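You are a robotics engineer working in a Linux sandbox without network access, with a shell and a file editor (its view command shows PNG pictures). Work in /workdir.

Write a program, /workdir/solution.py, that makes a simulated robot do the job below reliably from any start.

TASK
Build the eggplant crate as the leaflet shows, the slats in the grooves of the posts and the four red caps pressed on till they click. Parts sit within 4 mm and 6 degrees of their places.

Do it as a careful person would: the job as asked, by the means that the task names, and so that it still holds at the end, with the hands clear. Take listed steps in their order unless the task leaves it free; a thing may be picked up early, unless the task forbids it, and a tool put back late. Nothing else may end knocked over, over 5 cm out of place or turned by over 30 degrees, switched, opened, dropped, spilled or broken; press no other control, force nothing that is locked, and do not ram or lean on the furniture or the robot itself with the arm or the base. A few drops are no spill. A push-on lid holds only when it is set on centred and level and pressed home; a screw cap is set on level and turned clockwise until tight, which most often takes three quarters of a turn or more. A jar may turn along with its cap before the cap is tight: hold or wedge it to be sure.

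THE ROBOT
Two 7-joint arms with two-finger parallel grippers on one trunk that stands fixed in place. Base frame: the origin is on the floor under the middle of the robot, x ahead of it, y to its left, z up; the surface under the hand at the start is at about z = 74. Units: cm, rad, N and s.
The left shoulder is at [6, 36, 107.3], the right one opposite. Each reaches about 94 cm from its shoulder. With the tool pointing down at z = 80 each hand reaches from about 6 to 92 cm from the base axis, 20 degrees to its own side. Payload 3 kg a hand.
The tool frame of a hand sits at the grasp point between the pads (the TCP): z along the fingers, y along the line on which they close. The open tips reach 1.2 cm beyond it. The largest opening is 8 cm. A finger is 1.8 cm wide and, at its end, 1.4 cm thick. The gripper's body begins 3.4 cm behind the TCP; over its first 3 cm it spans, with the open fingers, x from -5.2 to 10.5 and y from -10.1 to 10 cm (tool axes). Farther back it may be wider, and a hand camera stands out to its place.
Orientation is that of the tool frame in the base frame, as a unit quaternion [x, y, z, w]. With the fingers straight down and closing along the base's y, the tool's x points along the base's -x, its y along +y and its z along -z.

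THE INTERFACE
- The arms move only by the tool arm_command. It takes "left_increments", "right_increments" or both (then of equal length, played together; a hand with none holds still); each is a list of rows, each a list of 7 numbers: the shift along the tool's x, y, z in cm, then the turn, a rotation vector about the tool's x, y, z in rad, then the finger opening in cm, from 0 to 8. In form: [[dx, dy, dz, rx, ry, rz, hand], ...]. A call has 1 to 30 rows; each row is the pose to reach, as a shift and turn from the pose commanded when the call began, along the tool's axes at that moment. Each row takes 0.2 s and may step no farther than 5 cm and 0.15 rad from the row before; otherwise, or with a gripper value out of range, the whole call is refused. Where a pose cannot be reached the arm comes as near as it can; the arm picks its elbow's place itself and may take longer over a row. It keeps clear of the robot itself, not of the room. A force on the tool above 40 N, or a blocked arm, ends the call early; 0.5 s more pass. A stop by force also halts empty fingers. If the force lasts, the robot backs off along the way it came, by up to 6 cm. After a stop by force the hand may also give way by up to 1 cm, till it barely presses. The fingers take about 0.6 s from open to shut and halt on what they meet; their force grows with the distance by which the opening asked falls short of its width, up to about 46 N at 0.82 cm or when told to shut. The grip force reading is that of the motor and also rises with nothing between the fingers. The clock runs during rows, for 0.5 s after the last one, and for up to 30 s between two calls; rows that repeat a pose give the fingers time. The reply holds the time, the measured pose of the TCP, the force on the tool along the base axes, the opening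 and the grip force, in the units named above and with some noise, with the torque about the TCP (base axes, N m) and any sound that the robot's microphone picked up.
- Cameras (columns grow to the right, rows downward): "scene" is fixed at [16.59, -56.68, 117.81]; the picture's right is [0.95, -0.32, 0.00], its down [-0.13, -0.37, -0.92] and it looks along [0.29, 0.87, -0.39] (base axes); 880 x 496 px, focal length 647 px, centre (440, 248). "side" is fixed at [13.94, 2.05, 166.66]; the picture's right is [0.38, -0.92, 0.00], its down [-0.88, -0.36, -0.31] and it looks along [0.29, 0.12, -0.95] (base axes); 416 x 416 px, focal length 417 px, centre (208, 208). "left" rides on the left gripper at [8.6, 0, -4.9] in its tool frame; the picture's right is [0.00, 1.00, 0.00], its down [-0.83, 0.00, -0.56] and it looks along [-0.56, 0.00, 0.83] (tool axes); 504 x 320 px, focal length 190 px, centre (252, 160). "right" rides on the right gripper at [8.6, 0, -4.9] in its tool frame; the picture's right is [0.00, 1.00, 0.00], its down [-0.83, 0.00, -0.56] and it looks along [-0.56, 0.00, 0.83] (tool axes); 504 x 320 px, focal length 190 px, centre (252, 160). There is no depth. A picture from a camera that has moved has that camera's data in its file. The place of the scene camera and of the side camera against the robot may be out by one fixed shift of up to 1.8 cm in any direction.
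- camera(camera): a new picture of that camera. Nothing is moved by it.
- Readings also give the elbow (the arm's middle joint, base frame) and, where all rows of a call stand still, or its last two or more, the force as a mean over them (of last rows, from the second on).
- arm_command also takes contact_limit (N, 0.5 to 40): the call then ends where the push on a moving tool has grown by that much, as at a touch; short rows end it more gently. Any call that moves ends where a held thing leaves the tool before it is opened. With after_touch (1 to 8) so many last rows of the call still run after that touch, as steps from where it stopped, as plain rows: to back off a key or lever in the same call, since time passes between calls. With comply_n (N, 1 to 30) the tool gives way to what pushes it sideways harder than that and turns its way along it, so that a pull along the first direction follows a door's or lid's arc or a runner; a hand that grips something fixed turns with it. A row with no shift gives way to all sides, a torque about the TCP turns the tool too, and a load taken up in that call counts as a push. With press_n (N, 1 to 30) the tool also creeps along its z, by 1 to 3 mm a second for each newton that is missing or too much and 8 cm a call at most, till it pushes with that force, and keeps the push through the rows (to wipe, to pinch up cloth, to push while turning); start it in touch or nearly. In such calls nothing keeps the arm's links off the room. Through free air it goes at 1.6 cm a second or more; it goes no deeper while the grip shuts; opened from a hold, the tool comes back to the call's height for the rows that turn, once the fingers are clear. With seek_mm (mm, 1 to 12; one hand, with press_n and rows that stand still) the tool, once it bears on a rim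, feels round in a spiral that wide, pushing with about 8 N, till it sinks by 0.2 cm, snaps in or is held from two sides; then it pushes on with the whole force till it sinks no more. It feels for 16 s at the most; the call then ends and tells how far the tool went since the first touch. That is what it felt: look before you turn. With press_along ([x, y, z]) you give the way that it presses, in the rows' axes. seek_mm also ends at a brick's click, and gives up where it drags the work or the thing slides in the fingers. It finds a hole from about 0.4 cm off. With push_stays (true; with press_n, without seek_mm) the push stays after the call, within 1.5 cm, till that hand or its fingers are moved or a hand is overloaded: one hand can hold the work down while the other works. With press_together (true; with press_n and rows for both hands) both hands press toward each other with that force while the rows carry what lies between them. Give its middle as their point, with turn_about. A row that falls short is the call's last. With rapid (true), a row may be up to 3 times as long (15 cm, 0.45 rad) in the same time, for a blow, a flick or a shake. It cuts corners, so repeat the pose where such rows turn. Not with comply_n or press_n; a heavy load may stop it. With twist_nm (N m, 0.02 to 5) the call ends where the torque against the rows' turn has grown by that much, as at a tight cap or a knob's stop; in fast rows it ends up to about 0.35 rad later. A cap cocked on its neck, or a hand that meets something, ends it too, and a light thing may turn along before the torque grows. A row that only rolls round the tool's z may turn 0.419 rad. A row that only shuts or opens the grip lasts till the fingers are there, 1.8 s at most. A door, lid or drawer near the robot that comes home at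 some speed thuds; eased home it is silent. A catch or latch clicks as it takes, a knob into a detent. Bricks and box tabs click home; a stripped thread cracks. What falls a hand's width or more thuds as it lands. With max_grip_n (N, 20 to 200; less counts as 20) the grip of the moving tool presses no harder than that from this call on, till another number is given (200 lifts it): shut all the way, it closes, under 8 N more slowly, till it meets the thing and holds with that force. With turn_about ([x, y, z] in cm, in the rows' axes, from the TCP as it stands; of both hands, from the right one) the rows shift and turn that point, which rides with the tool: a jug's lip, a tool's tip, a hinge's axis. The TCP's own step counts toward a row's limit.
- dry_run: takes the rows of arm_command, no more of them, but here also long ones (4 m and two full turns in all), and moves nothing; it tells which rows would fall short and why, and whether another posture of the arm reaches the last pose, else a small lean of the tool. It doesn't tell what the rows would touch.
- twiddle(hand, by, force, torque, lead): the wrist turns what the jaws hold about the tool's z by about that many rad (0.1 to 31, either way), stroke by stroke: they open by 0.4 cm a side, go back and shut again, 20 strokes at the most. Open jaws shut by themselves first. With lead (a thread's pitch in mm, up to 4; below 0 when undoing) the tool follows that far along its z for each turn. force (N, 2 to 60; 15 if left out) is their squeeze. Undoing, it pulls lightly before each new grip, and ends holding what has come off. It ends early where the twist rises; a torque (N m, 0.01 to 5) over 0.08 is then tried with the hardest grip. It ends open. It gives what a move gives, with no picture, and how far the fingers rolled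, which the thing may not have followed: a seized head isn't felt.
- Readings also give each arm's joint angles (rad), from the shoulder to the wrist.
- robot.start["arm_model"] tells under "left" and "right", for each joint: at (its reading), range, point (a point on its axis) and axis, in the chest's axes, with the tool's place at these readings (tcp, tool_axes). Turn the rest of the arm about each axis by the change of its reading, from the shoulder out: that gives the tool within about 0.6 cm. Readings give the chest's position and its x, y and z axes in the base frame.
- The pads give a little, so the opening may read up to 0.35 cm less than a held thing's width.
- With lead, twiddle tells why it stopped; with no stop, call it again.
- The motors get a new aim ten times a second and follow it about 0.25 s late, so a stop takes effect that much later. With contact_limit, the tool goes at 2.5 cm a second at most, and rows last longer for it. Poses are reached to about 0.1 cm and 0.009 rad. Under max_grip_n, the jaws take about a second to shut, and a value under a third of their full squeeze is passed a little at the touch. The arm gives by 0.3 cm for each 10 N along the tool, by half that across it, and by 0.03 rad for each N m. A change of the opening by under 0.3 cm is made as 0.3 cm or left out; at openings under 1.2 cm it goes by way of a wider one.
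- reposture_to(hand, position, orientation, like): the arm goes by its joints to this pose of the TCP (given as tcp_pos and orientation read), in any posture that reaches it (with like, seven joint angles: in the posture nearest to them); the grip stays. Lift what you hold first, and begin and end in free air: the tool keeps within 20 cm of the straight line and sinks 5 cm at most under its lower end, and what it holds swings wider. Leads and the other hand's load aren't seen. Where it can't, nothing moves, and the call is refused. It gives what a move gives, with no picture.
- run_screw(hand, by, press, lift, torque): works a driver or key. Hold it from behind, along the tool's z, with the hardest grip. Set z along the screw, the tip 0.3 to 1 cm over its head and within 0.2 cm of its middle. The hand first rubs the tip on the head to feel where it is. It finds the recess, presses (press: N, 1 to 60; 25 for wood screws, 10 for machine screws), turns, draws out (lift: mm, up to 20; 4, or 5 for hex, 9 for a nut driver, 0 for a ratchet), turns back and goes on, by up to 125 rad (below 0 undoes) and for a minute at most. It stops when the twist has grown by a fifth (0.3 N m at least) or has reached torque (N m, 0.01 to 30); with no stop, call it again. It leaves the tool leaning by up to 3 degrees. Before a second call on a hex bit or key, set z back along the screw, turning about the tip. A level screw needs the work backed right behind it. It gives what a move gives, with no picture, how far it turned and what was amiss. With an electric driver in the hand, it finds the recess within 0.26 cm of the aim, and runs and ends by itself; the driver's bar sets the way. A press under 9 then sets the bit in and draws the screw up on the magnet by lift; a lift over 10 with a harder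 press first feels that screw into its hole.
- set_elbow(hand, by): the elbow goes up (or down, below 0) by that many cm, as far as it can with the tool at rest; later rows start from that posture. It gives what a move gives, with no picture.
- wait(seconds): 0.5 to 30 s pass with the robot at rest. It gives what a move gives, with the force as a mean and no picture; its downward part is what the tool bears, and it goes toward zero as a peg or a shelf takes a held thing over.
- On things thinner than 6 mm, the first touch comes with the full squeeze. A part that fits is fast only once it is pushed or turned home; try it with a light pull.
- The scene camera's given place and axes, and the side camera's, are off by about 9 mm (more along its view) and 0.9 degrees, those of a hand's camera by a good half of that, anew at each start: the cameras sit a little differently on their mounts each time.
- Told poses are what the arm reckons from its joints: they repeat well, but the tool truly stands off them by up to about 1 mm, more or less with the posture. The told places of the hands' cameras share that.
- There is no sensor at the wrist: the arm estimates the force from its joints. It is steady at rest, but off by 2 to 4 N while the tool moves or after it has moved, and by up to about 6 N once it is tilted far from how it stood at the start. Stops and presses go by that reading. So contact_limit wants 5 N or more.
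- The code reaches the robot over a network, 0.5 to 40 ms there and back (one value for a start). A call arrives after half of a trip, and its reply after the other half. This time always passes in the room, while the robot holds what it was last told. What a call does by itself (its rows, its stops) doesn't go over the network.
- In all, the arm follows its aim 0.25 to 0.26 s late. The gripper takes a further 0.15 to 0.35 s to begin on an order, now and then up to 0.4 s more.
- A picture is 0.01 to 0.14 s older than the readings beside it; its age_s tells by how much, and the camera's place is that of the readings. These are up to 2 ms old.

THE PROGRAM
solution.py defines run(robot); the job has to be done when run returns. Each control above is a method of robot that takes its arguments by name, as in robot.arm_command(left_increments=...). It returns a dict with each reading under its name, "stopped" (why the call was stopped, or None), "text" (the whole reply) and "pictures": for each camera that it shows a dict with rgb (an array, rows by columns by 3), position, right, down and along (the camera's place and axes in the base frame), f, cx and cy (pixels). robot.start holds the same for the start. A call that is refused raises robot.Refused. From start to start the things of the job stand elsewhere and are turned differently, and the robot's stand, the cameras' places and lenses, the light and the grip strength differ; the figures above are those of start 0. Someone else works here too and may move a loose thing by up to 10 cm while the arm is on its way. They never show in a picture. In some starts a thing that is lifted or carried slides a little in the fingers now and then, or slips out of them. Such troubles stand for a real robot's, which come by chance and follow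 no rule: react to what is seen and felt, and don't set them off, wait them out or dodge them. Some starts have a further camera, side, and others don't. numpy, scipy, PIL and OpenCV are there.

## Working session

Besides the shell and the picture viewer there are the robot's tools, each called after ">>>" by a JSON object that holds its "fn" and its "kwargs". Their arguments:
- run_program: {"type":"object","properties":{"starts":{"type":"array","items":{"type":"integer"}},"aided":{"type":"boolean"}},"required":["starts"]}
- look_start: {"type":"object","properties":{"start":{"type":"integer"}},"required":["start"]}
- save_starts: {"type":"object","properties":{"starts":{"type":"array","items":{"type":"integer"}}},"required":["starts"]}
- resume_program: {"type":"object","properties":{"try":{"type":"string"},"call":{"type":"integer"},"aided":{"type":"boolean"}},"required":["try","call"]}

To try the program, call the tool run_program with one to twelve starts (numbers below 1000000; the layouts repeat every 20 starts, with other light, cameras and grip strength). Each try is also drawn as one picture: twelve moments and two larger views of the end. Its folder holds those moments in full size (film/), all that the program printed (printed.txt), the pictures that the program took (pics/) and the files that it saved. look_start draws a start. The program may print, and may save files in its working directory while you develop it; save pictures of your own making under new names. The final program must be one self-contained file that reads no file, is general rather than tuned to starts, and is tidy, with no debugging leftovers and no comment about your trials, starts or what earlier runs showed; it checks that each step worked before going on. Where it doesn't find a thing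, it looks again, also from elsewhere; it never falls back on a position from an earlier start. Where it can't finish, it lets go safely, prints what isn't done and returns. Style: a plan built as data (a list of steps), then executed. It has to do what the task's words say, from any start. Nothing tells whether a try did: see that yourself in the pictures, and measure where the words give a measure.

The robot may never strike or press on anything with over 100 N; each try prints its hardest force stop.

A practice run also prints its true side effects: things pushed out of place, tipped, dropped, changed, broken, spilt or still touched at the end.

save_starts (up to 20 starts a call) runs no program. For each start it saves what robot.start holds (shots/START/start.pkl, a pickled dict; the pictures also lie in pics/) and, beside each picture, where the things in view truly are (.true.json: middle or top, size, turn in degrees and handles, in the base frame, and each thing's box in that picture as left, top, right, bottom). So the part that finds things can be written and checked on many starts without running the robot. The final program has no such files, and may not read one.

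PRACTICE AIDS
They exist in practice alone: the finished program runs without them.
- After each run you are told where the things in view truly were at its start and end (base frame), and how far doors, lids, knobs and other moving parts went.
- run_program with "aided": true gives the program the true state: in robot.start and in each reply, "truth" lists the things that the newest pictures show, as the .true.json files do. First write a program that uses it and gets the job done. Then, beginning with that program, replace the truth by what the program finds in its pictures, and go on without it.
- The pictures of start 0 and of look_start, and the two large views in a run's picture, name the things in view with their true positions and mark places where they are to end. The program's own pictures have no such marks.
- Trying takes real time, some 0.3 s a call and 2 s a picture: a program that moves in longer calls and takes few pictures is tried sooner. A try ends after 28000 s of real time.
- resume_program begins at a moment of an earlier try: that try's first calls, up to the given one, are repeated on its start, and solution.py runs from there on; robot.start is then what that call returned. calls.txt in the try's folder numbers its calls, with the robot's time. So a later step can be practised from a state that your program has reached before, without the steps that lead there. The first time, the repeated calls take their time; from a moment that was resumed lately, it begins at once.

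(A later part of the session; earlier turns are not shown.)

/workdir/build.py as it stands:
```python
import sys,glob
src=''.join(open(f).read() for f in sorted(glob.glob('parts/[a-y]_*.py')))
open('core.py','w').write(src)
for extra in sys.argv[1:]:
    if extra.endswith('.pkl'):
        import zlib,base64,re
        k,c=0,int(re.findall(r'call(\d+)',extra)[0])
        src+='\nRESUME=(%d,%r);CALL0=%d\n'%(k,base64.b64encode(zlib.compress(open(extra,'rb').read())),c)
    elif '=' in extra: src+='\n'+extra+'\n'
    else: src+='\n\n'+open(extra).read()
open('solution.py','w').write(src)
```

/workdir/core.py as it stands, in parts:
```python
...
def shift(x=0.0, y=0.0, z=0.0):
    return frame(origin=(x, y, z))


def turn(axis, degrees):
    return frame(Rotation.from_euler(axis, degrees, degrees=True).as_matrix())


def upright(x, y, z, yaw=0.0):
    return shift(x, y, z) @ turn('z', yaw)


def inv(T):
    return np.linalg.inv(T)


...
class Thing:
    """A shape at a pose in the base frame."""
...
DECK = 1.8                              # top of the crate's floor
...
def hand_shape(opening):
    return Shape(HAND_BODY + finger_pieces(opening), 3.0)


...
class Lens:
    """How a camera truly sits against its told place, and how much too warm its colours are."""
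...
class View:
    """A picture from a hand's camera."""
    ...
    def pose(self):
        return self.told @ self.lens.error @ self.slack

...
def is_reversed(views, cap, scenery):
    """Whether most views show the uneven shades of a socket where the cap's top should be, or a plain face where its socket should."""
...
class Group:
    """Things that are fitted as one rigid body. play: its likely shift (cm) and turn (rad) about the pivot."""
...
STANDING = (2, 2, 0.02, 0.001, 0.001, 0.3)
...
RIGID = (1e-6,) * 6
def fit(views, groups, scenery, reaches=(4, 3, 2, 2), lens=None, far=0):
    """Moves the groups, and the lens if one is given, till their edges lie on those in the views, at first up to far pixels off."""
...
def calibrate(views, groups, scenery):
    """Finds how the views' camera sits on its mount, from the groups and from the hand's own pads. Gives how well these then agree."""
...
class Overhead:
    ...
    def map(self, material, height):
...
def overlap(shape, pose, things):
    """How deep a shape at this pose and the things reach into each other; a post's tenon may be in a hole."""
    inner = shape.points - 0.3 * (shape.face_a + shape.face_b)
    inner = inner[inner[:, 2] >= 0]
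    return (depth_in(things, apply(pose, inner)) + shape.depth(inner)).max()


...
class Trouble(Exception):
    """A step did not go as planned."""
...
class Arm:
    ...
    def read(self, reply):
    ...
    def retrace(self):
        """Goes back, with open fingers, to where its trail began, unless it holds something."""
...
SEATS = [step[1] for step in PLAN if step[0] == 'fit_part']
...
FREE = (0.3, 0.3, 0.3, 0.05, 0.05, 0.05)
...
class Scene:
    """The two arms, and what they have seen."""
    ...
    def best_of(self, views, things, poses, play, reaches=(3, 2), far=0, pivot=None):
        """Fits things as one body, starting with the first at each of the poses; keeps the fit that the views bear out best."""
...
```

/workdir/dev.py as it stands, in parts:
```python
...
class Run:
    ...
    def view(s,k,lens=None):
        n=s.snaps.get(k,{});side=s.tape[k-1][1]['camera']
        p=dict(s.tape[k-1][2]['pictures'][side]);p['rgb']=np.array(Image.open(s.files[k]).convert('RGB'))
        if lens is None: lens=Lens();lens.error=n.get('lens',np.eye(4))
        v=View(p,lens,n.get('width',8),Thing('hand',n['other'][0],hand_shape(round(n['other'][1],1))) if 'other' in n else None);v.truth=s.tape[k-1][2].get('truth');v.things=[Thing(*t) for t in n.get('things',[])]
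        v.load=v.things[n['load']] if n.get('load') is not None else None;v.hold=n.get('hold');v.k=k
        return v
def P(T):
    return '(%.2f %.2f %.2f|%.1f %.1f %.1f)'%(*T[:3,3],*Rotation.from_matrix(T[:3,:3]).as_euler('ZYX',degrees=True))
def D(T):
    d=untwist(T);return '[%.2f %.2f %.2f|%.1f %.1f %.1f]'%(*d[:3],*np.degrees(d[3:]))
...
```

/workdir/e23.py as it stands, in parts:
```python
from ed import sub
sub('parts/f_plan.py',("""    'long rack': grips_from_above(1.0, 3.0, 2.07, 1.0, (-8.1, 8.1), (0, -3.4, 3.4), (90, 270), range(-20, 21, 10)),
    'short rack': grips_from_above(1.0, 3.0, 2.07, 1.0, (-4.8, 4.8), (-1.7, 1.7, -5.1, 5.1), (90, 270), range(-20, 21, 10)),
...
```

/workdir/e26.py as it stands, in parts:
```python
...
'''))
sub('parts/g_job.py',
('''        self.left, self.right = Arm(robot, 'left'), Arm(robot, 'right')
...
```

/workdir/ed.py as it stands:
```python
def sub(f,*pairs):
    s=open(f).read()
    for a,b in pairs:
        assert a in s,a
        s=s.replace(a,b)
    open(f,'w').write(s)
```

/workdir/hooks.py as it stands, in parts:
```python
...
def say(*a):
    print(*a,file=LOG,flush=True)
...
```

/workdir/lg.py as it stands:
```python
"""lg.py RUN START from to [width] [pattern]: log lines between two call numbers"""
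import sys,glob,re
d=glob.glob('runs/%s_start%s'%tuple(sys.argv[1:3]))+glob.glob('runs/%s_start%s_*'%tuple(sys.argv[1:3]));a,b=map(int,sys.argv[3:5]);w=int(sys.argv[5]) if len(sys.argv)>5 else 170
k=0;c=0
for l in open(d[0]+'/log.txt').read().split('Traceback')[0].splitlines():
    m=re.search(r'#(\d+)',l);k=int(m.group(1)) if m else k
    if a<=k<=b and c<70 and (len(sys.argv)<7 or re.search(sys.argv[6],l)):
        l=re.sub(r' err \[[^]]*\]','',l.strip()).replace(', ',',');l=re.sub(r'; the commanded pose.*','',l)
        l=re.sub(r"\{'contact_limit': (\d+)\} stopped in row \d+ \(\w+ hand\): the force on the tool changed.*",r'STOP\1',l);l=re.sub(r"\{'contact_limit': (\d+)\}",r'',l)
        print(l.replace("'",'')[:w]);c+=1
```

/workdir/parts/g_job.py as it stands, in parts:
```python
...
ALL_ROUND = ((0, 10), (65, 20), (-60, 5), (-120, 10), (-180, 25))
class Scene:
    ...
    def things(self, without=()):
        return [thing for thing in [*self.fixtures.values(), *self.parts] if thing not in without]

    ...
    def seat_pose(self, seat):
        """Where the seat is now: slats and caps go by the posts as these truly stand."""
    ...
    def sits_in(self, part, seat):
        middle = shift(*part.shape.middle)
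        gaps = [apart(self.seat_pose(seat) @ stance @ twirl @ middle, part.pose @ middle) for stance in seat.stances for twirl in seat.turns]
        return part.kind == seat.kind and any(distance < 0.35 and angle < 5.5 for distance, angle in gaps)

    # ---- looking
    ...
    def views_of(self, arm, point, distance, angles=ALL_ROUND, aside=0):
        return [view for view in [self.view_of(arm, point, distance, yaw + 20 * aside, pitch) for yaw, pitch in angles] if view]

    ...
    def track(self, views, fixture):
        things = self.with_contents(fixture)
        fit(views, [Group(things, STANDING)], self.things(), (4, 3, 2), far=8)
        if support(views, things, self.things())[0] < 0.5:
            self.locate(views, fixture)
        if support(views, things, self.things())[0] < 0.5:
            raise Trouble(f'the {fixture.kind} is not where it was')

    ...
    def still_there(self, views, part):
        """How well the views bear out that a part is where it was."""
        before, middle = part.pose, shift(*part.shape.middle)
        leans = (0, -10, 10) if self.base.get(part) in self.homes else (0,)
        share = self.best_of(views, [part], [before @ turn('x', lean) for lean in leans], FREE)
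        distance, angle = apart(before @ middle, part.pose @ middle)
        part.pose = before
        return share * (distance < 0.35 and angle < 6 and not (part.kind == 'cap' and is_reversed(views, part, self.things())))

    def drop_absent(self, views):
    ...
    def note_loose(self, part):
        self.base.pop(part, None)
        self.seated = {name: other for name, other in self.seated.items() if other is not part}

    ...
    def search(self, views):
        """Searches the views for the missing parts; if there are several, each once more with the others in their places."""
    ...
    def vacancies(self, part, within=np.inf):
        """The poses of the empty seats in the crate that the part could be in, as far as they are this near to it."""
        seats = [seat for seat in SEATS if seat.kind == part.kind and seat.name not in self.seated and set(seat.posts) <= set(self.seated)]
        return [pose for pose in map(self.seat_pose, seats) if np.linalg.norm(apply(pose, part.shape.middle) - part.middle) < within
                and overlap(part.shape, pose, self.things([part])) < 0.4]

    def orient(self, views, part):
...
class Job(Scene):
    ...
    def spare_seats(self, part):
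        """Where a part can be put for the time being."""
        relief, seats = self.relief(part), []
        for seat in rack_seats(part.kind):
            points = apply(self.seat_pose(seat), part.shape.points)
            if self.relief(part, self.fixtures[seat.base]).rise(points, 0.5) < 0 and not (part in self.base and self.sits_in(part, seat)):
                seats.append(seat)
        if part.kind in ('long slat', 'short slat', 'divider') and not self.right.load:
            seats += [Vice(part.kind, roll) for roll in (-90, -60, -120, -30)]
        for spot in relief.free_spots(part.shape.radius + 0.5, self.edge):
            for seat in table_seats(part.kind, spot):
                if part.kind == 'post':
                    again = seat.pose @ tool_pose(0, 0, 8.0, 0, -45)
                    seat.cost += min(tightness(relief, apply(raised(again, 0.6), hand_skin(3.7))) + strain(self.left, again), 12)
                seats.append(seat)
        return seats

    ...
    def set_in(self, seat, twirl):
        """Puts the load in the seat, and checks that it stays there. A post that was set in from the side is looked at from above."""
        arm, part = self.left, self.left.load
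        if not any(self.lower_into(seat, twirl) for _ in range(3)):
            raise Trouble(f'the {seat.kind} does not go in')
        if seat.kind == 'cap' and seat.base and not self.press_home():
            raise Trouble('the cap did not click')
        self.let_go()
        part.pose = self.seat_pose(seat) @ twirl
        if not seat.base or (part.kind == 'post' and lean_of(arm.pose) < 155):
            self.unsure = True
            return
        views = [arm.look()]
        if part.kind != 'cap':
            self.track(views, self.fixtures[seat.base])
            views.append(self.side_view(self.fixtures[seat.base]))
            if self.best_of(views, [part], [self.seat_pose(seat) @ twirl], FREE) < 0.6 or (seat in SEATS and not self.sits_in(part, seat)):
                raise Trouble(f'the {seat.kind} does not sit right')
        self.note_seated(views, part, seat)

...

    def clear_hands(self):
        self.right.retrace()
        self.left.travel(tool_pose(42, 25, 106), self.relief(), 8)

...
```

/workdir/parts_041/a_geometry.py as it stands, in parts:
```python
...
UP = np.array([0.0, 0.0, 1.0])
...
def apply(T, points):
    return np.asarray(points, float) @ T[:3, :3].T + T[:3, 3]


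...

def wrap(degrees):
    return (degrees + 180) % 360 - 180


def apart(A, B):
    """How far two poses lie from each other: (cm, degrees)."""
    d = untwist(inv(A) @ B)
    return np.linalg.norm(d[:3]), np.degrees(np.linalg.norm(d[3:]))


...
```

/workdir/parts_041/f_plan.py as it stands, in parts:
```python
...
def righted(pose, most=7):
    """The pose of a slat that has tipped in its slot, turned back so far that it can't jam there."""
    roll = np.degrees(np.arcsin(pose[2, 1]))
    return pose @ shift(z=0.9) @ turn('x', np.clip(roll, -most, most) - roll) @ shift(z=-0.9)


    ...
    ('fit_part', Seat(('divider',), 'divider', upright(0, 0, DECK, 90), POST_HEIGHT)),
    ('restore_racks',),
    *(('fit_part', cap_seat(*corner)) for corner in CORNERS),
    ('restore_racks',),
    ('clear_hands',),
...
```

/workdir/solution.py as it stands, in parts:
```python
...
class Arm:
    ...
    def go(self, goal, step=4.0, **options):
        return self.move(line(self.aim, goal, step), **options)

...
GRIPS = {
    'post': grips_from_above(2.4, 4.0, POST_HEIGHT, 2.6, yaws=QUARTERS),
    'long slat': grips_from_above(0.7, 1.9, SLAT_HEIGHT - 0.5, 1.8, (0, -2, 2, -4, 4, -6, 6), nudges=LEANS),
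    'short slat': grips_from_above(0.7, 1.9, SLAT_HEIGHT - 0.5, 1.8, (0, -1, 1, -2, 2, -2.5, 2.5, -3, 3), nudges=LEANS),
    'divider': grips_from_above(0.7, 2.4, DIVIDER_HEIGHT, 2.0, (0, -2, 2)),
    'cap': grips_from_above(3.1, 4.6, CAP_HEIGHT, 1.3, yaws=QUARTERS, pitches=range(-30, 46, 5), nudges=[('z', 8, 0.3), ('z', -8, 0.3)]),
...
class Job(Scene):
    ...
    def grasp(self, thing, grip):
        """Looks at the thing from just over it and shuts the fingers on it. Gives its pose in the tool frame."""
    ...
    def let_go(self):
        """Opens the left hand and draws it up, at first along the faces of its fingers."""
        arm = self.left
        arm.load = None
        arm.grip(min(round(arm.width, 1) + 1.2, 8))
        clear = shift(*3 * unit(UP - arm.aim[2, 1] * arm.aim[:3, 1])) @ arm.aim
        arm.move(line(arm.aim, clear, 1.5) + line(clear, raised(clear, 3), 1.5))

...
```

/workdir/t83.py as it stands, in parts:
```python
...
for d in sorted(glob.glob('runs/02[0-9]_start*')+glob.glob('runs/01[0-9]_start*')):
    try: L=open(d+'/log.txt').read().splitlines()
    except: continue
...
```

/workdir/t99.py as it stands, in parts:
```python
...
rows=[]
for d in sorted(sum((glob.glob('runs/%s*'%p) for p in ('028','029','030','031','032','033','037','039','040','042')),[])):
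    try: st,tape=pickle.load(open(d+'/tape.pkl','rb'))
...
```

View /workdir/runs/041_start163/film.png

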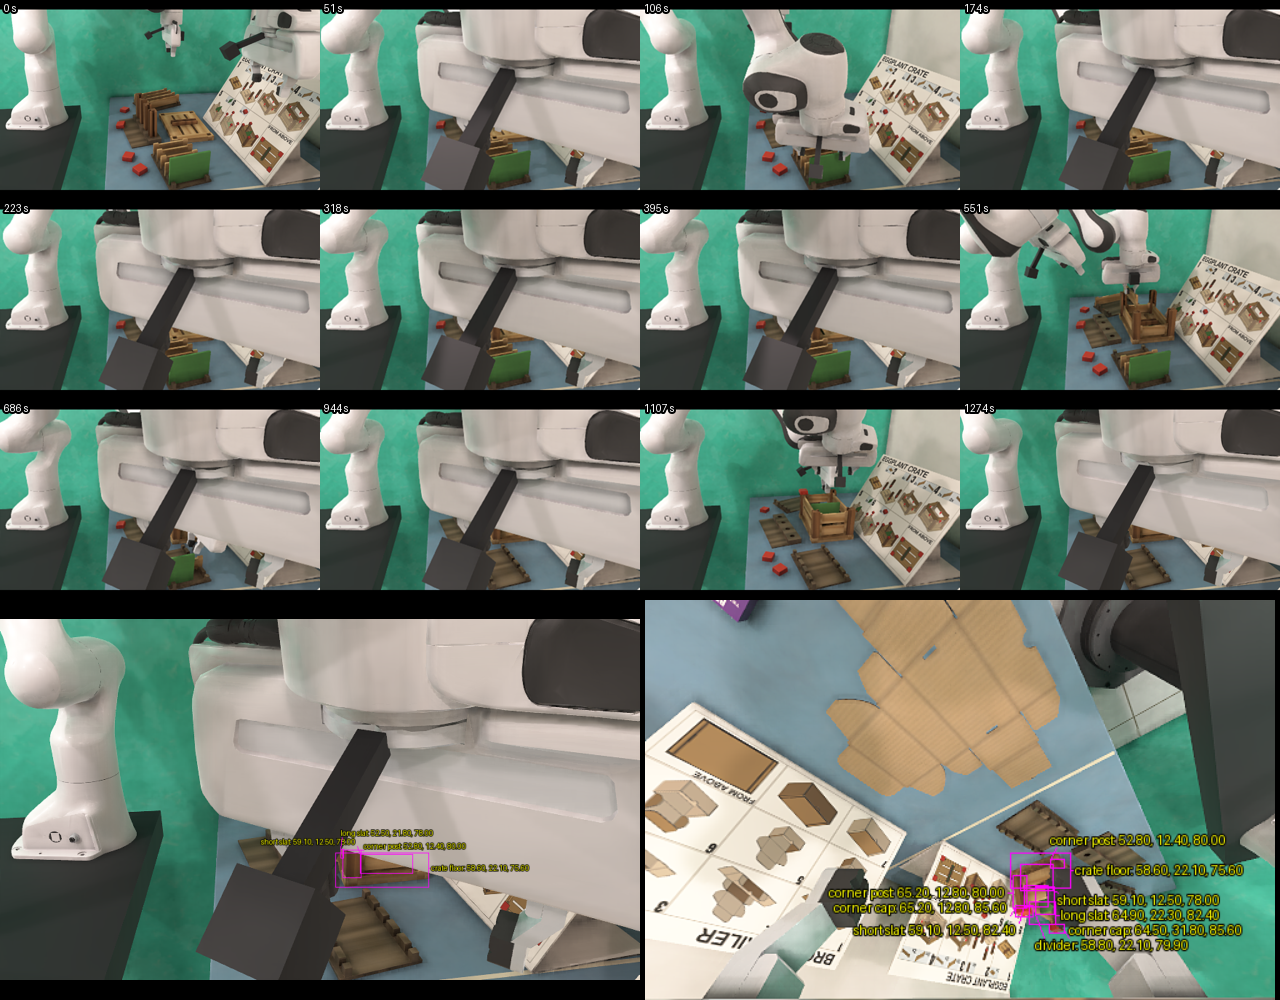

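```bash
cd /workdir && cat rawtile.py | head -12; python - <<'EOF'
import cv2,numpy as np
ims=[]
for k,s in ((435,'left'),(436,'right'),(466,'left'),(490,'left'),(493,'left'),(496,'left'),(559,'left'),(563,'left'),(631,'left')):
    im=cv2.imread('/workdir/runs/041_start163/pics/%03d_%s.png'%(k,s))[40:260,130:380];im=cv2.resize(im,None,fx=1.7,fy=1.7,interpolation=cv2.INTER_CUBIC);cv2.putText(im,str(k),(5,20),0,0.7,(255,255,255),2);ims.append(im)
cv2.imwrite('/workdir/v/a.png',np.vstack([np.hstack(ims[k:k+3]) for k in (0,3,6)]))
EOF
```

```text
"""rawtile.py RUN calls [crop] [zoom] [cols]: tiles a clean run's own pictures by call number"""
import sys,glob,os,cv2,numpy as np
d=glob.glob('runs/'+sys.argv[1]+'*')[0]
calls=[int(l.split()[0]) for l in open(d+'/calls.txt') if l.split() and l.split()[-1]=='camera']
files=sorted((f for f in glob.glob(d+'/pics/*.png') if not os.path.basename(f).startswith('000_')),key=lambda f:int(os.path.basename(f).split('_')[0]))
F=dict(zip(calls,files[-len(calls):]));ims=[]
crop=eval(sys.argv[3]) if len(sys.argv)>3 else None;z=float(sys.argv[4]) if len(sys.argv)>4 else 1.3;cols=int(sys.argv[5]) if len(sys.argv)>5 else 2
for k in map(int,sys.argv[2].split(',')):
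    im=cv2.imread(F[k])
    if crop: im=im[crop[1]:crop[3],crop[0]:crop[2]]
    im=cv2.resize(im,None,fx=z,fy=z,interpolation=cv2.INTER_CUBIC);cv2.putText(im,str(k),(5,20),0,0.7,(0,255,255),2);ims.append(im)
ims+=[ims[0]*0]*(-len(ims)%cols)
```

View /workdir/v/a.png

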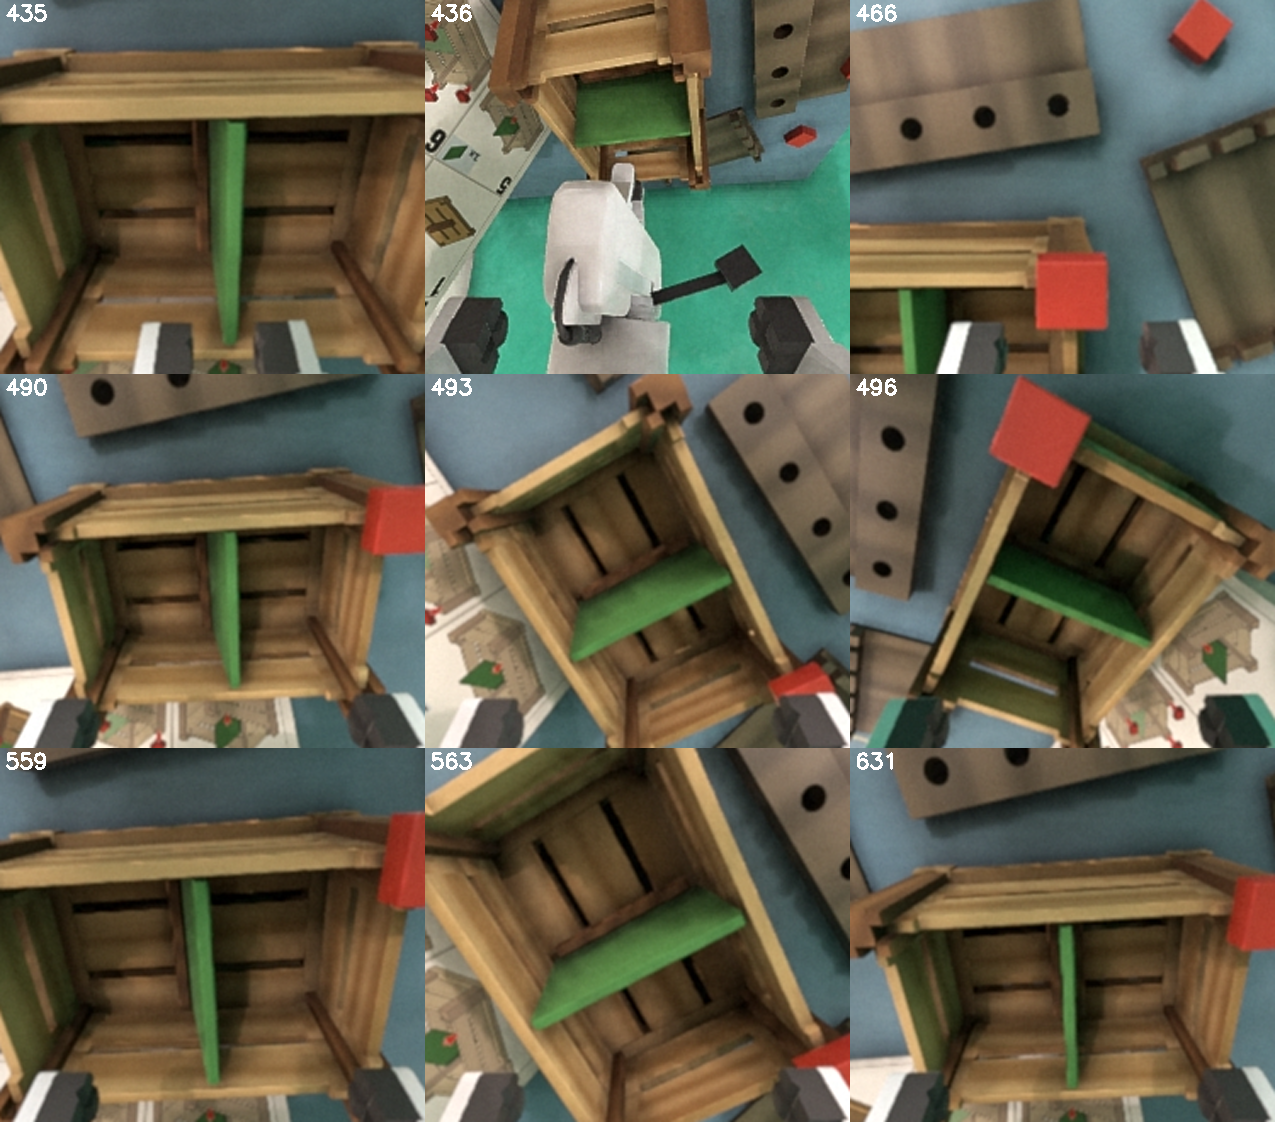

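```bash
cd /workdir && sed -n 1,250p parts/c_vision.py | cut -c1-175
```

```text
# ------------------------------------------------------------------ seeing

PADS = Thing('pads', shift(z=1000), pad_shape())


class Lens:
    """How a camera truly sits against its told place, and how much too warm its colours are."""

    def __init__(self):
        self.error, self.cast = np.eye(4), 0.0


class View:
    """A picture from a hand's camera."""

    def __init__(self, picture, lens, opening, other_hand=None):
        self.lens, self.slack = lens, np.eye(4)
        self.rgb = np.asarray(picture['rgb'], np.float32)
        self.soft = cv2.GaussianBlur(self.rgb, (0, 0), 0.7)
        self.focal, self.centre = picture['f'], np.array([picture['cx'], picture['cy']]) - 0.5
        self.limit = np.array(self.rgb.shape[1::-1]) - (4, 12)
        axes = Rotation.from_matrix(np.array([picture['right'], picture['down'], picture['along']], float).T).as_matrix()
        self.told = frame(axes, picture['position'])
        self.tool = self.told @ inv(MOUNT)
        self.fingers = Thing('fingers', self.tool, finger_shape(round(opening, 1)))
        self.hands = [self.fingers, other_hand] if other_hand else [self.fingers]

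    @property
    def pose(self):
        return self.told @ self.lens.error @ self.slack

    def of_pads(self):
        """The same picture as a view of PADS alone."""
        view = copy.copy(self)
        view.told, view.slack, view.hands = PADS.pose @ MOUNT, np.eye(4), []
        return view

    def project(self, points):
        q = apply(inv(self.pose), points)
        return self.centre + self.focal * q[..., :2] / np.maximum(q[..., 2:], 1e-3)

    def shows(self, pixels):
        return (pixels > 3).all(-1) & (pixels < self.limit).all(-1)

    def on_level(self, pixels, z):
        """Where the rays through these pixels meet the level plane at z."""
        flat = (np.asarray(pixels, float) - self.centre) / self.focal
        rays = np.concatenate([flat, np.ones_like(flat[..., :1])], -1) @ self.pose[:3, :3].T
        return self.pose[:3, 3] + rays * (z - self.pose[2, 3]) / np.minimum(rays[..., 2:], -1e-3)

    def mask(self, thing):
        """1 where the thing is in the picture."""
        mask = np.zeros(self.rgb.shape[:2], np.float32)
        for piece in thing.shape.pieces:
            corners = self.project(apply(thing.pose, piece)).clip(-4000, 4000).round().astype(np.int32)
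            cv2.fillConvexPoly(mask, cv2.convexHull(corners), 1)
        return mask

    def covered(self, points, scenery):
        """Which of the points lie behind the hands or behind things of the scenery."""
        hidden = np.zeros(len(points), bool)
        for thing in [*self.hands, *scenery]:
            back = inv(thing.pose)
            grown = 0.12 if thing in self.hands else -0.002
            hidden |= thing.shape.hides(apply(back, self.pose[:3, 3]), apply(back, points), grown)
        return hidden


def sample(image, pixels):
    grid = pixels.reshape(-1, pixels.shape[-2], 2).astype(np.float32)
    found = cv2.remap(image, grid, None, cv2.INTER_CUBIC, borderMode=cv2.BORDER_REPLICATE)
    return found.reshape(pixels.shape[:-1] + image.shape[2:])


class Edges:
    """The edges of a thing that a view should show, and the nearest edges that it does show."""

    def __init__(self, view, thing, scenery):
        self.view, self.thing, shape = view, thing, thing.shape
        to_camera = inv(view.pose) @ thing.pose
        to_eye = inv(to_camera)[:3, 3] - shape.points
        facing_a, facing_b = (to_eye * shape.face_a).sum(1), (to_eye * shape.face_b).sum(1)
        world, q = apply(thing.pose, shape.points), apply(to_camera, shape.points)
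        pixels = view.project(world)
        index = np.flatnonzero((np.maximum(facing_a, facing_b) > 0) & (q[:, 2] > 1.5) & view.shows(pixels) & (world[:, 2] > TABLE - 1))
        index = index[~view.covered(world[index], {*scenery, thing})]
        q, tangent = q[index], shape.tangents[index] @ to_camera[:3, :3].T
        along = view.focal * (tangent[:, :2] - q[:, :2] / q[:, 2:] * tangent[:, 2:]) / q[:, 2:]
        self.index, self.pixels, self.scale = index, pixels[index], np.linalg.norm(along, axis=1)
        self.normals = unit(along)[:, ::-1] * (-1, 1)
        self.outline = (facing_a * facing_b)[index] < 0
        self.length = shape.step[index] * self.scale
        self.offset = self.weight = self.strength = np.zeros(len(index))

    def slopes(self, reach):
        """Steps of half a pixel across the edges, and how steeply the colour changes at the inner ones."""
        across = np.arange(-reach - 1.5, reach + 1.51, 0.5)
        line = self.pixels[:, None] + across[:, None] * self.normals[:, None]
        along = (self.normals[:, ::-1] * (1, -1))[:, None]
        profile = sum(sample(self.view.soft, line + k * along) for k in (-1, 0, 1)) / 3
        return across, np.linalg.norm(profile[:, 2:] - profile[:, :-2], axis=2)

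    def search(self, reach):
        """Looks across each edge, up to reach pixels far, for the likeliest step in colour."""
        if len(self.index) == 0:
            return self
        across, slope = self.slopes(reach)
        peak = (slope[:, 1:-1] >= slope[:, :-2]) & (slope[:, 1:-1] > slope[:, 2:])
        merit = np.where(peak, np.minimum(slope[:, 1:-1], 25) * np.exp(-0.5 * (across[2:-2] / (0.6 * reach)) ** 2), 0)
        rows, best = np.arange(len(merit)), merit.argmax(1) + 1
        before, top, after = slope[rows, best - 1], slope[rows, best], slope[rows, best + 1]
        self.offset = across[best + 1] + 0.5 * np.clip(0.5 * (before - after) / np.minimum(before - 2 * top + after, -1e-6), -0.5, 0.5)
        self.strength = np.where(merit.max(1) > 0, top, 0)
        self.weight = np.minimum(self.length / 3, 1) * np.clip((self.strength - 3) / 10, 0, 1) * self.distinct()
        return self

    def distinct(self):
        """Less than 1 where an edge runs too near another one, or its own end, to be placed well."""
        shape, factor = self.thing.shape, np.ones(len(self.index))
        i, j = cKDTree(self.pixels).query_pairs(4.0, output_type='ndarray').T
        edge, gap = shape.edge[self.index], abs(((self.pixels[i] - self.pixels[j]) * self.normals[i]).sum(1))
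        crowded = (edge[i] != edge[j]) & (abs((self.normals[i] * self.normals[j]).sum(1)) > 0.9) & (gap > 0.3) & (gap < 2.5)
        factor[np.r_[i[crowded], j[crowded]]] = 0.15
        return np.where(shape.from_end[self.index] * self.scale < 1.5, 0.3, 1) * factor


def sweep(all_edges, far):
    """Shifts the edges together in the picture, by up to far pixels, to where they meet the most steps in colour."""
    all_edges = [edges for edges in all_edges if len(edges.index)]
    shifts = np.mgrid[-far:far + 1, -far:far + 1].reshape(2, -1).T
    merit = np.zeros(len(shifts))
    for edges in all_edges:
        slope = gaussian_filter1d(np.minimum(edges.slopes(int(1.5 * far))[1], 15), 2, axis=1)
        columns = np.round(2 * edges.normals @ shifts.T).astype(int) + slope.shape[1] // 2
        merit += edges.length @ np.take_along_axis(slope, columns, 1)
    best = shifts[(merit * (1 - 0.05 * (shifts ** 2).sum(1) / far ** 2)).argmax()]
    for edges in all_edges:
        edges.pixels = edges.pixels + best


def support(views, things, scenery, creases=False):
    """The share of the things' outline that the views bear out, and its length in pixels."""
    met = whole = 0.0
    for view, thing in itertools.product(views, things):
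        edges = Edges(view, thing, scenery).search(2)
        sharp = (thing.shape.face_a * thing.shape.face_b).sum(1)[edges.index] < 0.8
        length = edges.length * (edges.outline | (sharp & creases))
        met += (length * np.clip((edges.strength - 2) / 4, 0, 1) * np.clip(1.6 - abs(edges.offset), 0, 1)).sum()
        whole += length.sum()
    return met / max(whole, 30), whole


def is_reversed(views, cap, scenery):
    """Whether most views show the uneven shades of a socket where the cap's top should be, or a plain face where its socket should."""
    votes = 0
    for view, (z, side) in itertools.product(views, ((CAP_HEIGHT, 1), (0, -1))):
        points = apply(cap.pose, np.c_[np.mgrid[-1.25:1.25:11j, -1.25:1.25:11j].reshape(2, -1).T, np.full(121, z)])
        to_eye, pixels = view.pose[:3, 3] - points.mean(0), view.project(points)
        facing = side * unit(to_eye) @ cap.pose[:3, 2]
        if facing > 0.3 and np.linalg.norm(to_eye) < 32 and view.shows(pixels).all() and view.covered(points, {*scenery} - {cap}).mean() < 0.05:
            dark, middling, bright = np.percentile(sample(view.soft, pixels[None])[0, :, 0], (10, 50, 90))
            votes += side * np.sign((bright - dark) * facing - 0.17 * middling)
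    return votes > 0


class Group:
    """Things that are fitted as one rigid body. play: its likely shift (cm) and turn (rad) about the pivot."""

    def __init__(self, things, play, pivot=None):
        self.things, self.play = list(things), play
        self.pivot = self.origin = self.things[0].pose if pivot is None else pivot

    def move_to(self, pivot):
        change, self.pivot = pivot @ inv(self.pivot), pivot
        for thing in self.things:
            thing.pose = change @ thing.pose


STANDING = (2, 2, 0.02, 0.001, 0.001, 0.3)
LENS_PLAY = (0.5, 0.5, 0.5, 0.015, 0.015, 0.015)
ARM_PLAY = (0.04, 0.04, 0.04, 0.0007, 0.0007, 0.0007)
RIGID = (1e-6,) * 6


def fit(views, groups, scenery, reaches=(4, 3, 2, 2), lens=None, far=0):
    """Moves the groups, and the lens if one is given, till their edges lie on those in the views, at first up to far pixels off."""
    count = len(groups)
    slack_play = ARM_PLAY if len(views) > 1 else RIGID
    stiffness = np.concatenate([g.play for g in groups] + [LENS_PLAY if lens else RIGID] + [slack_play] * len(views)) ** -2.0
    scenery, mount = {*scenery, *(thing for group in groups for thing in group.things)}, views[0].lens.error
    for round_, reach in enumerate(reaches):
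        seen = []
        for (k, view), (i, group) in itertools.product(enumerate(views), enumerate(groups)):
            all_edges = [Edges(view, thing, scenery) for thing in group.things]
            if far and round_ < 2:
                sweep(all_edges, far)
            seen += [(k, i, edges.search(reach)) for edges in all_edges]
        for again in range(4):
            now = [inv(g.origin) @ g.pivot for g in groups] + [inv(mount) @ views[0].lens.error] + [v.slack for v in views]
            normal, pull = np.diag(stiffness), -stiffness * np.concatenate([untwist(T) for T in now])
            for k, i, edges in seen:
                if len(edges.index) < 3:
                    continue
                view, n = edges.view, edges.normals
                p = apply(inv(groups[i].pivot) @ edges.thing.pose, edges.thing.shape.points[edges.index])
                to_camera = inv(view.pose) @ groups[i].pivot
                q = apply(to_camera, p)
                miss = ((edges.pixels - view.centre - view.focal * q[:, :2] / q[:, 2:]) * n).sum(1) + edges.offset
                by_point = view.focal / q[:, 2:] * np.c_[n, -(n * q[:, :2]).sum(1) / q[:, 2]]
                by_shift, by_camera = by_point @ to_camera[:3, :3], -np.c_[by_point, np.cross(q, by_point)]
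                slopes = np.c_[by_shift, np.cross(p, by_shift), by_camera, by_camera]
                weight = edges.weight / (1 + ((miss if again else edges.offset) / (0.2 * reach)) ** 2) ** 2
                columns = (6 * np.array([[i], [count], [count + 1 + k]]) + np.arange(6)).ravel()
                normal[np.ix_(columns, columns)] += slopes.T @ (slopes * weight[:, None])
                pull[columns] += slopes.T @ (weight * miss)
            steps = np.linalg.solve(normal, pull).reshape(-1, 6)
            for group, step in zip(groups, steps):
                group.move_to(group.pivot @ twist(step))
            if lens:
                lens.error = lens.error @ twist(steps[count])
            for view, step in zip(views, steps[count + 1:]):
                view.slack = view.slack @ twist(step)


def calibrate(views, groups, scenery):
    """Finds how the views' camera sits on its mount, from the groups and from the hand's own pads. Gives how well these then agree."""
    lens, pad_views, tried = views[0].lens, [view.of_pads() for view in views[:4]], []
    for depth in (0, -1, 1, -2, 2):
        lens.error = shift(z=depth)
        for group in groups:
            group.move_to(group.origin)
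        fit(views, groups, scenery, (6, 5, 4, 3), lens, 20)
        fit(views + pad_views, groups + [Group([PADS], RIGID)], scenery, (5, 4, 3, 3, 2, 2), lens)
        merit = support(views, groups[0].things, scenery, creases=True)[0] + 0.3 * support(pad_views, [PADS], [])[0]
        tried.append((merit, lens.error, [group.pivot for group in groups]))
    merit, lens.error, pivots = max(tried, key=lambda result: result[0])
    for group, pivot in zip(groups, pivots):
        group.move_to(pivot)
    fit(views + [view.of_pads() for view in views], groups + [Group([PADS], RIGID)], scenery, (3, 2, 2, 2), lens)
    return merit / 1.3


def ramp(value, low, high):
    return np.clip((value - low) / (high - low), 0, 1)


def tints(view):
    """Per pixel, how bright, how warm and how green it is."""
```

```bash
cd /workdir && python build.py && cat > t100.py <<'EOF'
from dev import *
d='runs/041_start163/pics/'
L,R=Lens(),Lens()
def V(k,side='left',w=8,other=None):
    p=json.load(open(d+'%03d_%s.json'%(k,side)));p['rgb']=np.array(Image.open(d+'%03d_%s.png'%(k,side)).convert('RGB'));return View(p,L if side=='left' else R,w,other)
F=upright(58.6,22.1,74,92)
floor=Thing('floor',F);parts=[Thing(s.kind,F@s.pose) for s in SEATS if s.kind not in('cap','divider')]
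div=Thing('divider',F@upright(0,0,DECK,90));crate=[floor]+parts;seat=upright(0,0,DECK,90)
vs=[V(k) for k in (490,493,496,499)]
print('cal',calibrate(vs,[Group(crate,STANDING)],crate+[div]),P(floor.pose))
S=Scene.__new__(Scene);S.things=lambda without=():crate+[div]
def report(name,views):
    for lean in (0,-5,5,-10,10):
        div.pose=floor.pose@seat@shift(z=1.0)@turn('x',lean)@shift(z=-1.0)
        sh=S.best_of(views,[div],[div.pose],FREE);mid=shift(*div.shape.middle)
        print(name,lean,'%.2f'%sh,D(inv(floor.pose@seat@mid)@div.pose@mid))
report('490',vs)
o=V(435,w=1.9);fit([o],[Group(crate,STANDING)],crate+[div],(4,3,2),far=8);print(P(floor.pose))
r=V(436,'right',8,Thing('hand',o.tool,hand_shape(1.9)));calibrate([r],[Group(crate,RIGID)],crate+[div])
report('435+436',[o,r]);report('435',[o])
EOF
python t100.py
```

```text
cal 0.7660967964442312 (58.54 21.48 74.01|92.5 -0.0 0.0)
490 0 0.41 [0.05 -0.00 -0.09|0.3 1.2 -0.0]
490 -5 0.44 [0.06 0.30 0.03|-5.2 1.2 -0.1]
490 5 0.34 [0.04 -0.28 -0.20|4.2 0.8 0.7]
490 -10 0.43 [0.06 0.56 -0.03|-9.2 1.3 -0.4]
490 10 0.86 [-0.00 -0.49 0.06|7.8 -0.3 0.1]
(58.51 21.44 74.03|92.9 -0.0 -0.0)
435+436 0 0.69 [0.05 0.04 -0.02|-0.2 1.2 0.3]
435+436 -5 0.52 [0.06 0.32 -0.03|-3.6 0.9 -0.3]
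435+436 5 0.88 [0.04 -0.25 -0.03|3.8 0.6 -0.2]
435+436 -10 0.41 [0.05 0.52 -0.04|-10.1 0.1 0.3]
435+436 10 0.49 [0.04 -0.60 -0.12|9.2 1.5 -0.0]
435 0 0.70 [0.03 0.02 -0.02|-0.4 0.5 0.4]
435 -5 0.58 [0.05 0.38 -0.03|-4.3 0.1 0.0]
435 5 0.93 [0.02 -0.25 -0.01|3.8 0.0 -0.1]
435 -10 0.34 [0.01 0.51 -0.04|-10.1 0.1 0.4]
435 10 0.33 [0.03 -0.60 -0.05|9.1 0.3 0.1]
```

```bash
cd /workdir && python - <<'EOF'
from ed import sub
sub('parts/a_geometry.py',('''def wrap(degrees):''','''def roll_of(T):
    return np.degrees(np.arcsin(np.clip(T[2, 1], -1, 1)))


def wrap(degrees):'''))
sub('parts/f_plan.py',('''    roll = np.degrees(np.arcsin(pose[2, 1]))
    return pose @ shift(z=0.9) @ turn('x', np.clip(roll, -most, most) - roll) @ shift(z=-0.9)
''','''    roll = roll_of(pose)
    return pose @ shift(z=0.9) @ turn('x', np.clip(roll, -most, most) - roll) @ shift(z=-0.9)


def leanings(kind, pose):
    """The ways in which a part may stand in the crate's seat at this pose: the divider has room to lean between its rails."""
    return [pose @ shift(z=0.7) @ turn('x', lean) @ shift(z=-0.7) for lean in ((0, -4, 4, -8, 8, -11, 11) if kind == 'divider' else (0,))]


def is_askew(part):
    """Whether the part is the divider, and leans so far that it may tip over against a rail."""
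    return part.kind == 'divider' and abs(roll_of(part.pose)) > 2.5
'''),('''    ('restore_racks',),
    ('clear_hands',),''','''    ('restore_racks',),
    ('check_divider',),
    ('clear_hands',),'''))
sub('parts/g_job.py',
('''        return part.kind == seat.kind and any(distance < 0.35 and angle < 5.5 for distance, angle in gaps)
''','''        near = any(distance < 0.35 and angle < 5.5 for distance, angle in gaps)
        return part.kind == seat.kind and near and not (seat in SEATS and is_askew(part))
'''),
('''        before, middle = part.pose, shift(*part.shape.middle)
        leans = (0, -10, 10) if self.base.get(part) in self.homes else (0,)
        share = self.best_of(views, [part], [before @ turn('x', lean) for lean in leans], FREE)
        distance, angle = apart(before @ middle, part.pose @ middle)
        part.pose = before
        return share * (distance < 0.35 and angle < 6 and not (part.kind == 'cap' and is_reversed(views, part, self.things())))
''','''        before, middle, seated = part.pose, shift(*part.shape.middle), part in self.seated.values()
        leans = (0, -10, 10) if self.base.get(part) in self.homes else (0,)
        poses = leanings(part.kind, before) if seated else [before @ turn('x', lean) for lean in leans]
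        share = self.best_of(views, [part], poses, FREE) * (not (seated and is_askew(part)))
        distance, angle = apart(before @ middle, part.pose @ middle)
        part.pose = before
        return share * (distance < 0.35 and angle < 6 and not (part.kind == 'cap' and is_reversed(views, part, self.things())))
'''),
('''        return [pose for pose in map(self.seat_pose, seats) if np.linalg.norm(apply(pose, part.shape.middle) - part.middle) < within
                and overlap(part.shape, pose, self.things([part])) < 0.4]
''','''        poses = [pose for seat in seats for pose in leanings(part.kind, self.seat_pose(seat))]
        return [pose for pose in poses if np.linalg.norm(apply(pose, part.shape.middle) - part.middle) < within
                and overlap(part.shape, pose, self.things([part])) < 0.4]
'''),
('''            if self.best_of(views, [part], [self.seat_pose(seat) @ twirl], FREE) < 0.6 or (seat in SEATS and not self.sits_in(part, seat)):
''','''            share = self.best_of(views, [part], [pose @ twirl for pose in leanings(part.kind, self.seat_pose(seat))], FREE)
            if share < 0.6 or (seat in SEATS and not self.sits_in(part, seat)):
'''),
('''    def clear_hands(self):''','''    def check_divider(self):
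        """Looks into the crate once more, for the divider may have tipped while the caps were pressed on."""
        floor, divider = self.fixtures['floor'], self.seated['divider', ]
        self.right.retrace()
        views = self.views_of(self.left, floor.middle + 3 * UP, 22, ALL_ROUND[:3])
        self.track(views, floor)
        if self.still_there(views, divider) < 0.55:
            self.note_loose(divider)
            raise Trouble('the divider does not stand upright')

    def clear_hands(self):'''))
EOF
python build.py; cat > t101.py <<'EOF'
"""divider check on all recorded releases and stock-takings"""
from dev import *
import sys
for d in sorted(sum((glob.glob('runs/%s*'%p) for p in sys.argv[1:]),[])):
    try: r=Run(d[5:])
    except Exception as e: continue
    log=open(d+'/log.txt').read().splitlines()
    import re
    ks=[int(re.search(r'#(\d+)',l).group(1)) for l in log if l.startswith('== restore_racks')]
    ks=[k for k in ks if k in r.snaps or k-1 in r.snaps]
    if not ks: continue
    cs=[c for c in r.calls if c<=ks[0]][-2:]
    if len(cs)<2 or cs[1]-cs[0]!=1: continue
    o,s=r.view(cs[0]),r.view(cs[1]);T=s.things;div=[t for t in T if t.kind=='divider'][0];floor=[t for t in T if t.kind=='floor'][0]
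    crate=[floor]+[t for t in T if t.kind in('post','long slat','short slat')]
    fit([s],[Group(crate,RIGID)],T,(4,3,2),s.lens,6)
    S=Scene.__new__(Scene);S.things=lambda without=():T
    seat=floor.pose@upright(0,0,DECK,90);sh=S.best_of([o,s],[div],leanings('divider',seat),FREE)
    tr=[t for t in (o.truth['things'] if isinstance(o.truth,dict) else o.truth or []) if t['name']=='divider']
    print(d[5:].replace('_start',':'),'%.2f roll %.1f'%(sh,roll_of(div.pose)),'true',tr[0]['tilt'] if tr else '-',end=' | ')
EOF
timeout 550 python t101.py 028 029 030 031 032 033 037 042 2>&1 | tail -3 | fold -w 200
```

```text
028:112 0.92 roll -0.2 true 0 | 028:113 0.94 roll 0.4 true 0 | 028:114 0.91 roll -0.2 true 0 | 028:115 0.84 roll -0.1 true 0 | 028:116 0.88 roll -0.1 true 0 | 028:117 0.90 roll 0.2 true 0 | 028:118 0.
86 roll 0.1 true 0 | 028:119 0.86 roll -0.2 true 0 | 028:123 0.84 roll 0.0 true 0 | 028:125 0.81 roll 0.1 true 0 | 028:127 0.87 roll 0.1 true 0 | 028:130 0.88 roll 0.5 true 0 | 029:120 0.86 roll -0.1 
true 0 | 029:121 0.82 roll -0.5 true 0 | 029:122 0.81 roll -0.3 true 0 | 029:124 0.94 roll 0.3 true 0 | 029:126 0.88 roll -0.7 true 0 | 029:132 0.88 roll -0.1 true 0 | 029:133 0.87 roll 0.1 true 0 | 0
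29:134 0.95 roll 0.0 true 0 | 029:135 0.87 roll 0.3 true 0 | 033:129 0.81 roll -0.1 true 0 | 033:133 0.81 roll 0.1 true 0 | 033:137 0.92 roll -0.5 true 0 | 033:138 0.95 roll 0.5 true 0 | 033:139 0.84 
roll 0.2 true 0 | 033:140 0.90 roll 0.3 true 0 | 033:142 0.87 roll 0.2 true 0 | 033:143 0.90 roll 0.1 true 0 | 033:144 0.84 roll 0.0 true 0 | 033:145 0.80 roll 0.6 true 0 | 037:150 0.81 roll 0.0 true 
0 | 037:155 0.91 roll -0.5 true 0 | 042:161 0.89 roll 0.0 true 0 | 042:163 0.65 roll -0.2 true 0 | 042:165 0.80 roll 0.5 true 0 | 
```

```bash
cd /workdir && cat > tiphook.txt <<'EOF'
_cd=Job.check_divider
def cd(self):
    if not NEW.get('tipped'):
        NEW['tipped']=1; d=self.seated['divider',]; g=GRIPS['divider'][0]; before=d.pose; say('NOTE tipping')
        self.grasp(d,g); a=self.left
        a.go(before@shift(z=.7)@turn('x',7)@shift(z=-.7)@inv(before)@a.aim,0.3); self.let_go(); d.pose=before
    _cd(self)
Job.check_divider=cd
EOF
python build.py hooks.py runs/042_start161/state_17_call573.pkl "REREAD=True" "$(cat tiphook.txt)"; python -c "import ast;ast.parse(open('/workdir/solution.py').read())"
```

```text
(no output)
```

>>> {"fn": "resume_program", "kwargs": {"try": "041_start161", "call": 1123, "aided": true}}

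```text
start 161: the program ran to its end; ended at 1826 s after 211 calls; force stops 0; side effects: none; picture: runs/046_start161/film.png
truly, at the start (base frame, cm): crate floor middle [51.1, 14.4, 75.6], turned -89.0 degrees; corner post middle [38.2, 23.8, 80.1], turned -96.0 degrees; corner post middle [37.6, 18.4, 80.1], turned -6.0 degrees; corner post middle [37.1, 13.0, 80.1], turned -96.0 degrees; corner post middle [36.5, 7.7, 80.1], turned 174.0 degrees; long slat middle [47.9, 45.3, 77.0], turned 11.0 degrees; short slat middle [46.8, -1.6, 77.0], turned -4.0 degrees; long slat middle [48.5, 41.9, 77.0], turned 11.0 degrees; short slat middle [46.5, -5.0, 77.0], turned -4.0 degrees; long slat middle [49.2, 38.6, 77.0], turned 11.0 degrees; short slat middle [46.3, -8.3, 77.0], turned -4.0 degrees; long slat middle [49.8, 35.3, 77.0], turned 11.0 degrees; short slat middle [46.0, -11.7, 77.0], turned -4.0 degrees; divider middle [45.8, -15.1, 78.9], turned -4.0 degrees; corner cap middle [33.7, 32.8, 74.8], turned 101.0 degrees; corner cap middle [29.5, 19.9, 75.2], turned -40.0 degrees
truly, at the end (base frame, cm): crate floor middle [51.0, 14.9, 75.6], turned -89.0 degrees; corner post middle [57.0, 24.6, 80.0], turned -179.0 degrees; corner post middle [45.1, 5.2, 80.0], turned 1.0 degrees; corner post middle [44.6, 24.3, 80.0], turned -89.0 degrees; corner post middle [57.5, 5.5, 80.0], turned 91.0 degrees; long slat middle [44.8, 14.7, 82.4], turned -88.0 degrees; short slat middle [51.2, 5.4, 78.0], turned 1.0 degrees; long slat middle [57.2, 15.1, 82.4], turned -88.0 degrees; short slat middle [50.7, 24.5, 78.0], turned 2.0 degrees; long slat middle [44.9, 14.7, 78.0], turned -88.0 degrees; short slat middle [50.8, 24.5, 82.4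], turned -179.0 degrees; long slat middle [57.2, 15.0, 78.0], turned -88.0 degrees; short slat middle [51.3, 5.4, 82.4], turned -179.0 degrees; divider middle [51.0, 14.9, 79.9], turned 1.0 degrees; corner cap middle [44.6, 24.3, 85.6], turned 91.0 degrees; corner cap middle [57.5, 5.5, 85.6], turned 1.0 degrees
Mishap: the divider does not stand upright
time 513
```

```bash
cd /workdir && python lg.py 046 161 104 215 150 'NOTE|==|choose|!!|best divider|truth' | head -44
```

```text
== restore_racks #109 t 302
NOTE tipping
best divider (51.02 14.47 75.80|-178.7 -0.2 0.1) d [-0.01 -0.01 0.00|0.0 -0.1 -0.2] 0.86
== check_divider #118 t 325
best divider (50.98 14.38 75.83|-178.8 -0.5 7.9) d [0.08 0.09 0.06|7.9 -0.5 -0.2] 0.97
!! Trouble in check_divider the divider does not stand upright
== recover #128 t 340
== take_stock #128 t 340
best divider (51.09 14.56 75.85|-179.0 0.3 -0.7) d [-0.03 -0.09 0.08|-0.7 0.3 -0.4] 0.46
best divider (51.03 14.38 75.81|-178.9 -0.1 7.7) d [-0.02 0.09 -0.01|7.7 -0.0 0.0] 0.93
best divider (51.03 14.38 75.81|-178.9 -0.1 7.7) d [0.00 0.00 -0.00|0.0 -0.0 0.0] 0.93
best divider (51.02 14.37 75.82|-178.8 -0.2 7.9) d [0.00 0.00 0.01|0.1 -0.0 0.0] 0.97
best divider (51.02 14.38 75.82|-178.8 -0.2 7.9) d [-0.00 -0.00 0.00|-0.0 0.0 -0.0] 0.97
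NOTE stock: missing [] astray [(divider,[51.0,14.9,79.9],8)]
== fit_part (divider,) #159 t 396
NOTE   choose 0.9 (divider,) w0.7   divider (51.02 14.38 75.82|-178.8 -0.2 7.9) at [51,15,81,-179,0,10] put [51,14,81,-179,0,10] open 2.9 1.9s
best divider (51.01 14.34 75.83|-178.7 -0.2 8.0) d [0.01 0.04 0.01|0.1 -0.0 0.1] 0.91
truth #166 OFF corner post [57.0,24.6,80.0] d[-0.0,0.5,0.1] tilt 0; OFF long slat [57.2,15.1,82.4] d[0.0,0.5,-0.0] tilt 0; OFF short slat [50.7,24.5,7
truth #173 LOAD d[0.14,0.1,-0.02] tilt 0/0.3
best divider (51.08 14.38 87.66|-179.0 -0.2 0.2) d [-0.13 0.01 -0.04|0.0 -0.1 0.0] 0.85
best divider (51.00 14.92 75.80|-178.6 -0.1 -0.0) d [-0.01 0.00 0.00|-0.0 0.0 0.0] 0.85
best divider (50.99 14.92 75.80|-178.6 -0.1 0.0) d [-0.00 0.00 0.00|-0.0 -0.0 0.0] 0.86
== take_stock #180 t 462
best divider (50.95 14.97 75.78|-178.6 -0.3 -0.1) d [0.05 -0.02 -0.02|-0.1 -0.1 -0.1] 0.92
NOTE stock: missing [] astray []
== restore_racks #200 t 494
== restore_racks #200 t 494
== check_divider #200 t 494
best divider (50.95 15.00 75.77|-178.6 -0.3 -0.1) d [0.04 -0.03 -0.03|-0.1 -0.1 -0.1] 0.96
== clear_hands #209 t 510
```

```bash
cd /workdir && python build.py && python -c "import solution; print('imports ok')" && grep -n -i -E "truth|open\(|pickle|RESUME|hooks|print\(" solution.py | head; md5sum solution.py; cp -r parts parts_047
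```

```text
imports ok
2349:        print('Not done:', ', '.join(seat.kind for seat in SEATS if seat.name not in self.seated) or 'clearing the hands')
2362:            print('Mishap:', trouble)
d06930406b818e8af0eb1d6a502006e4  solution.py
```

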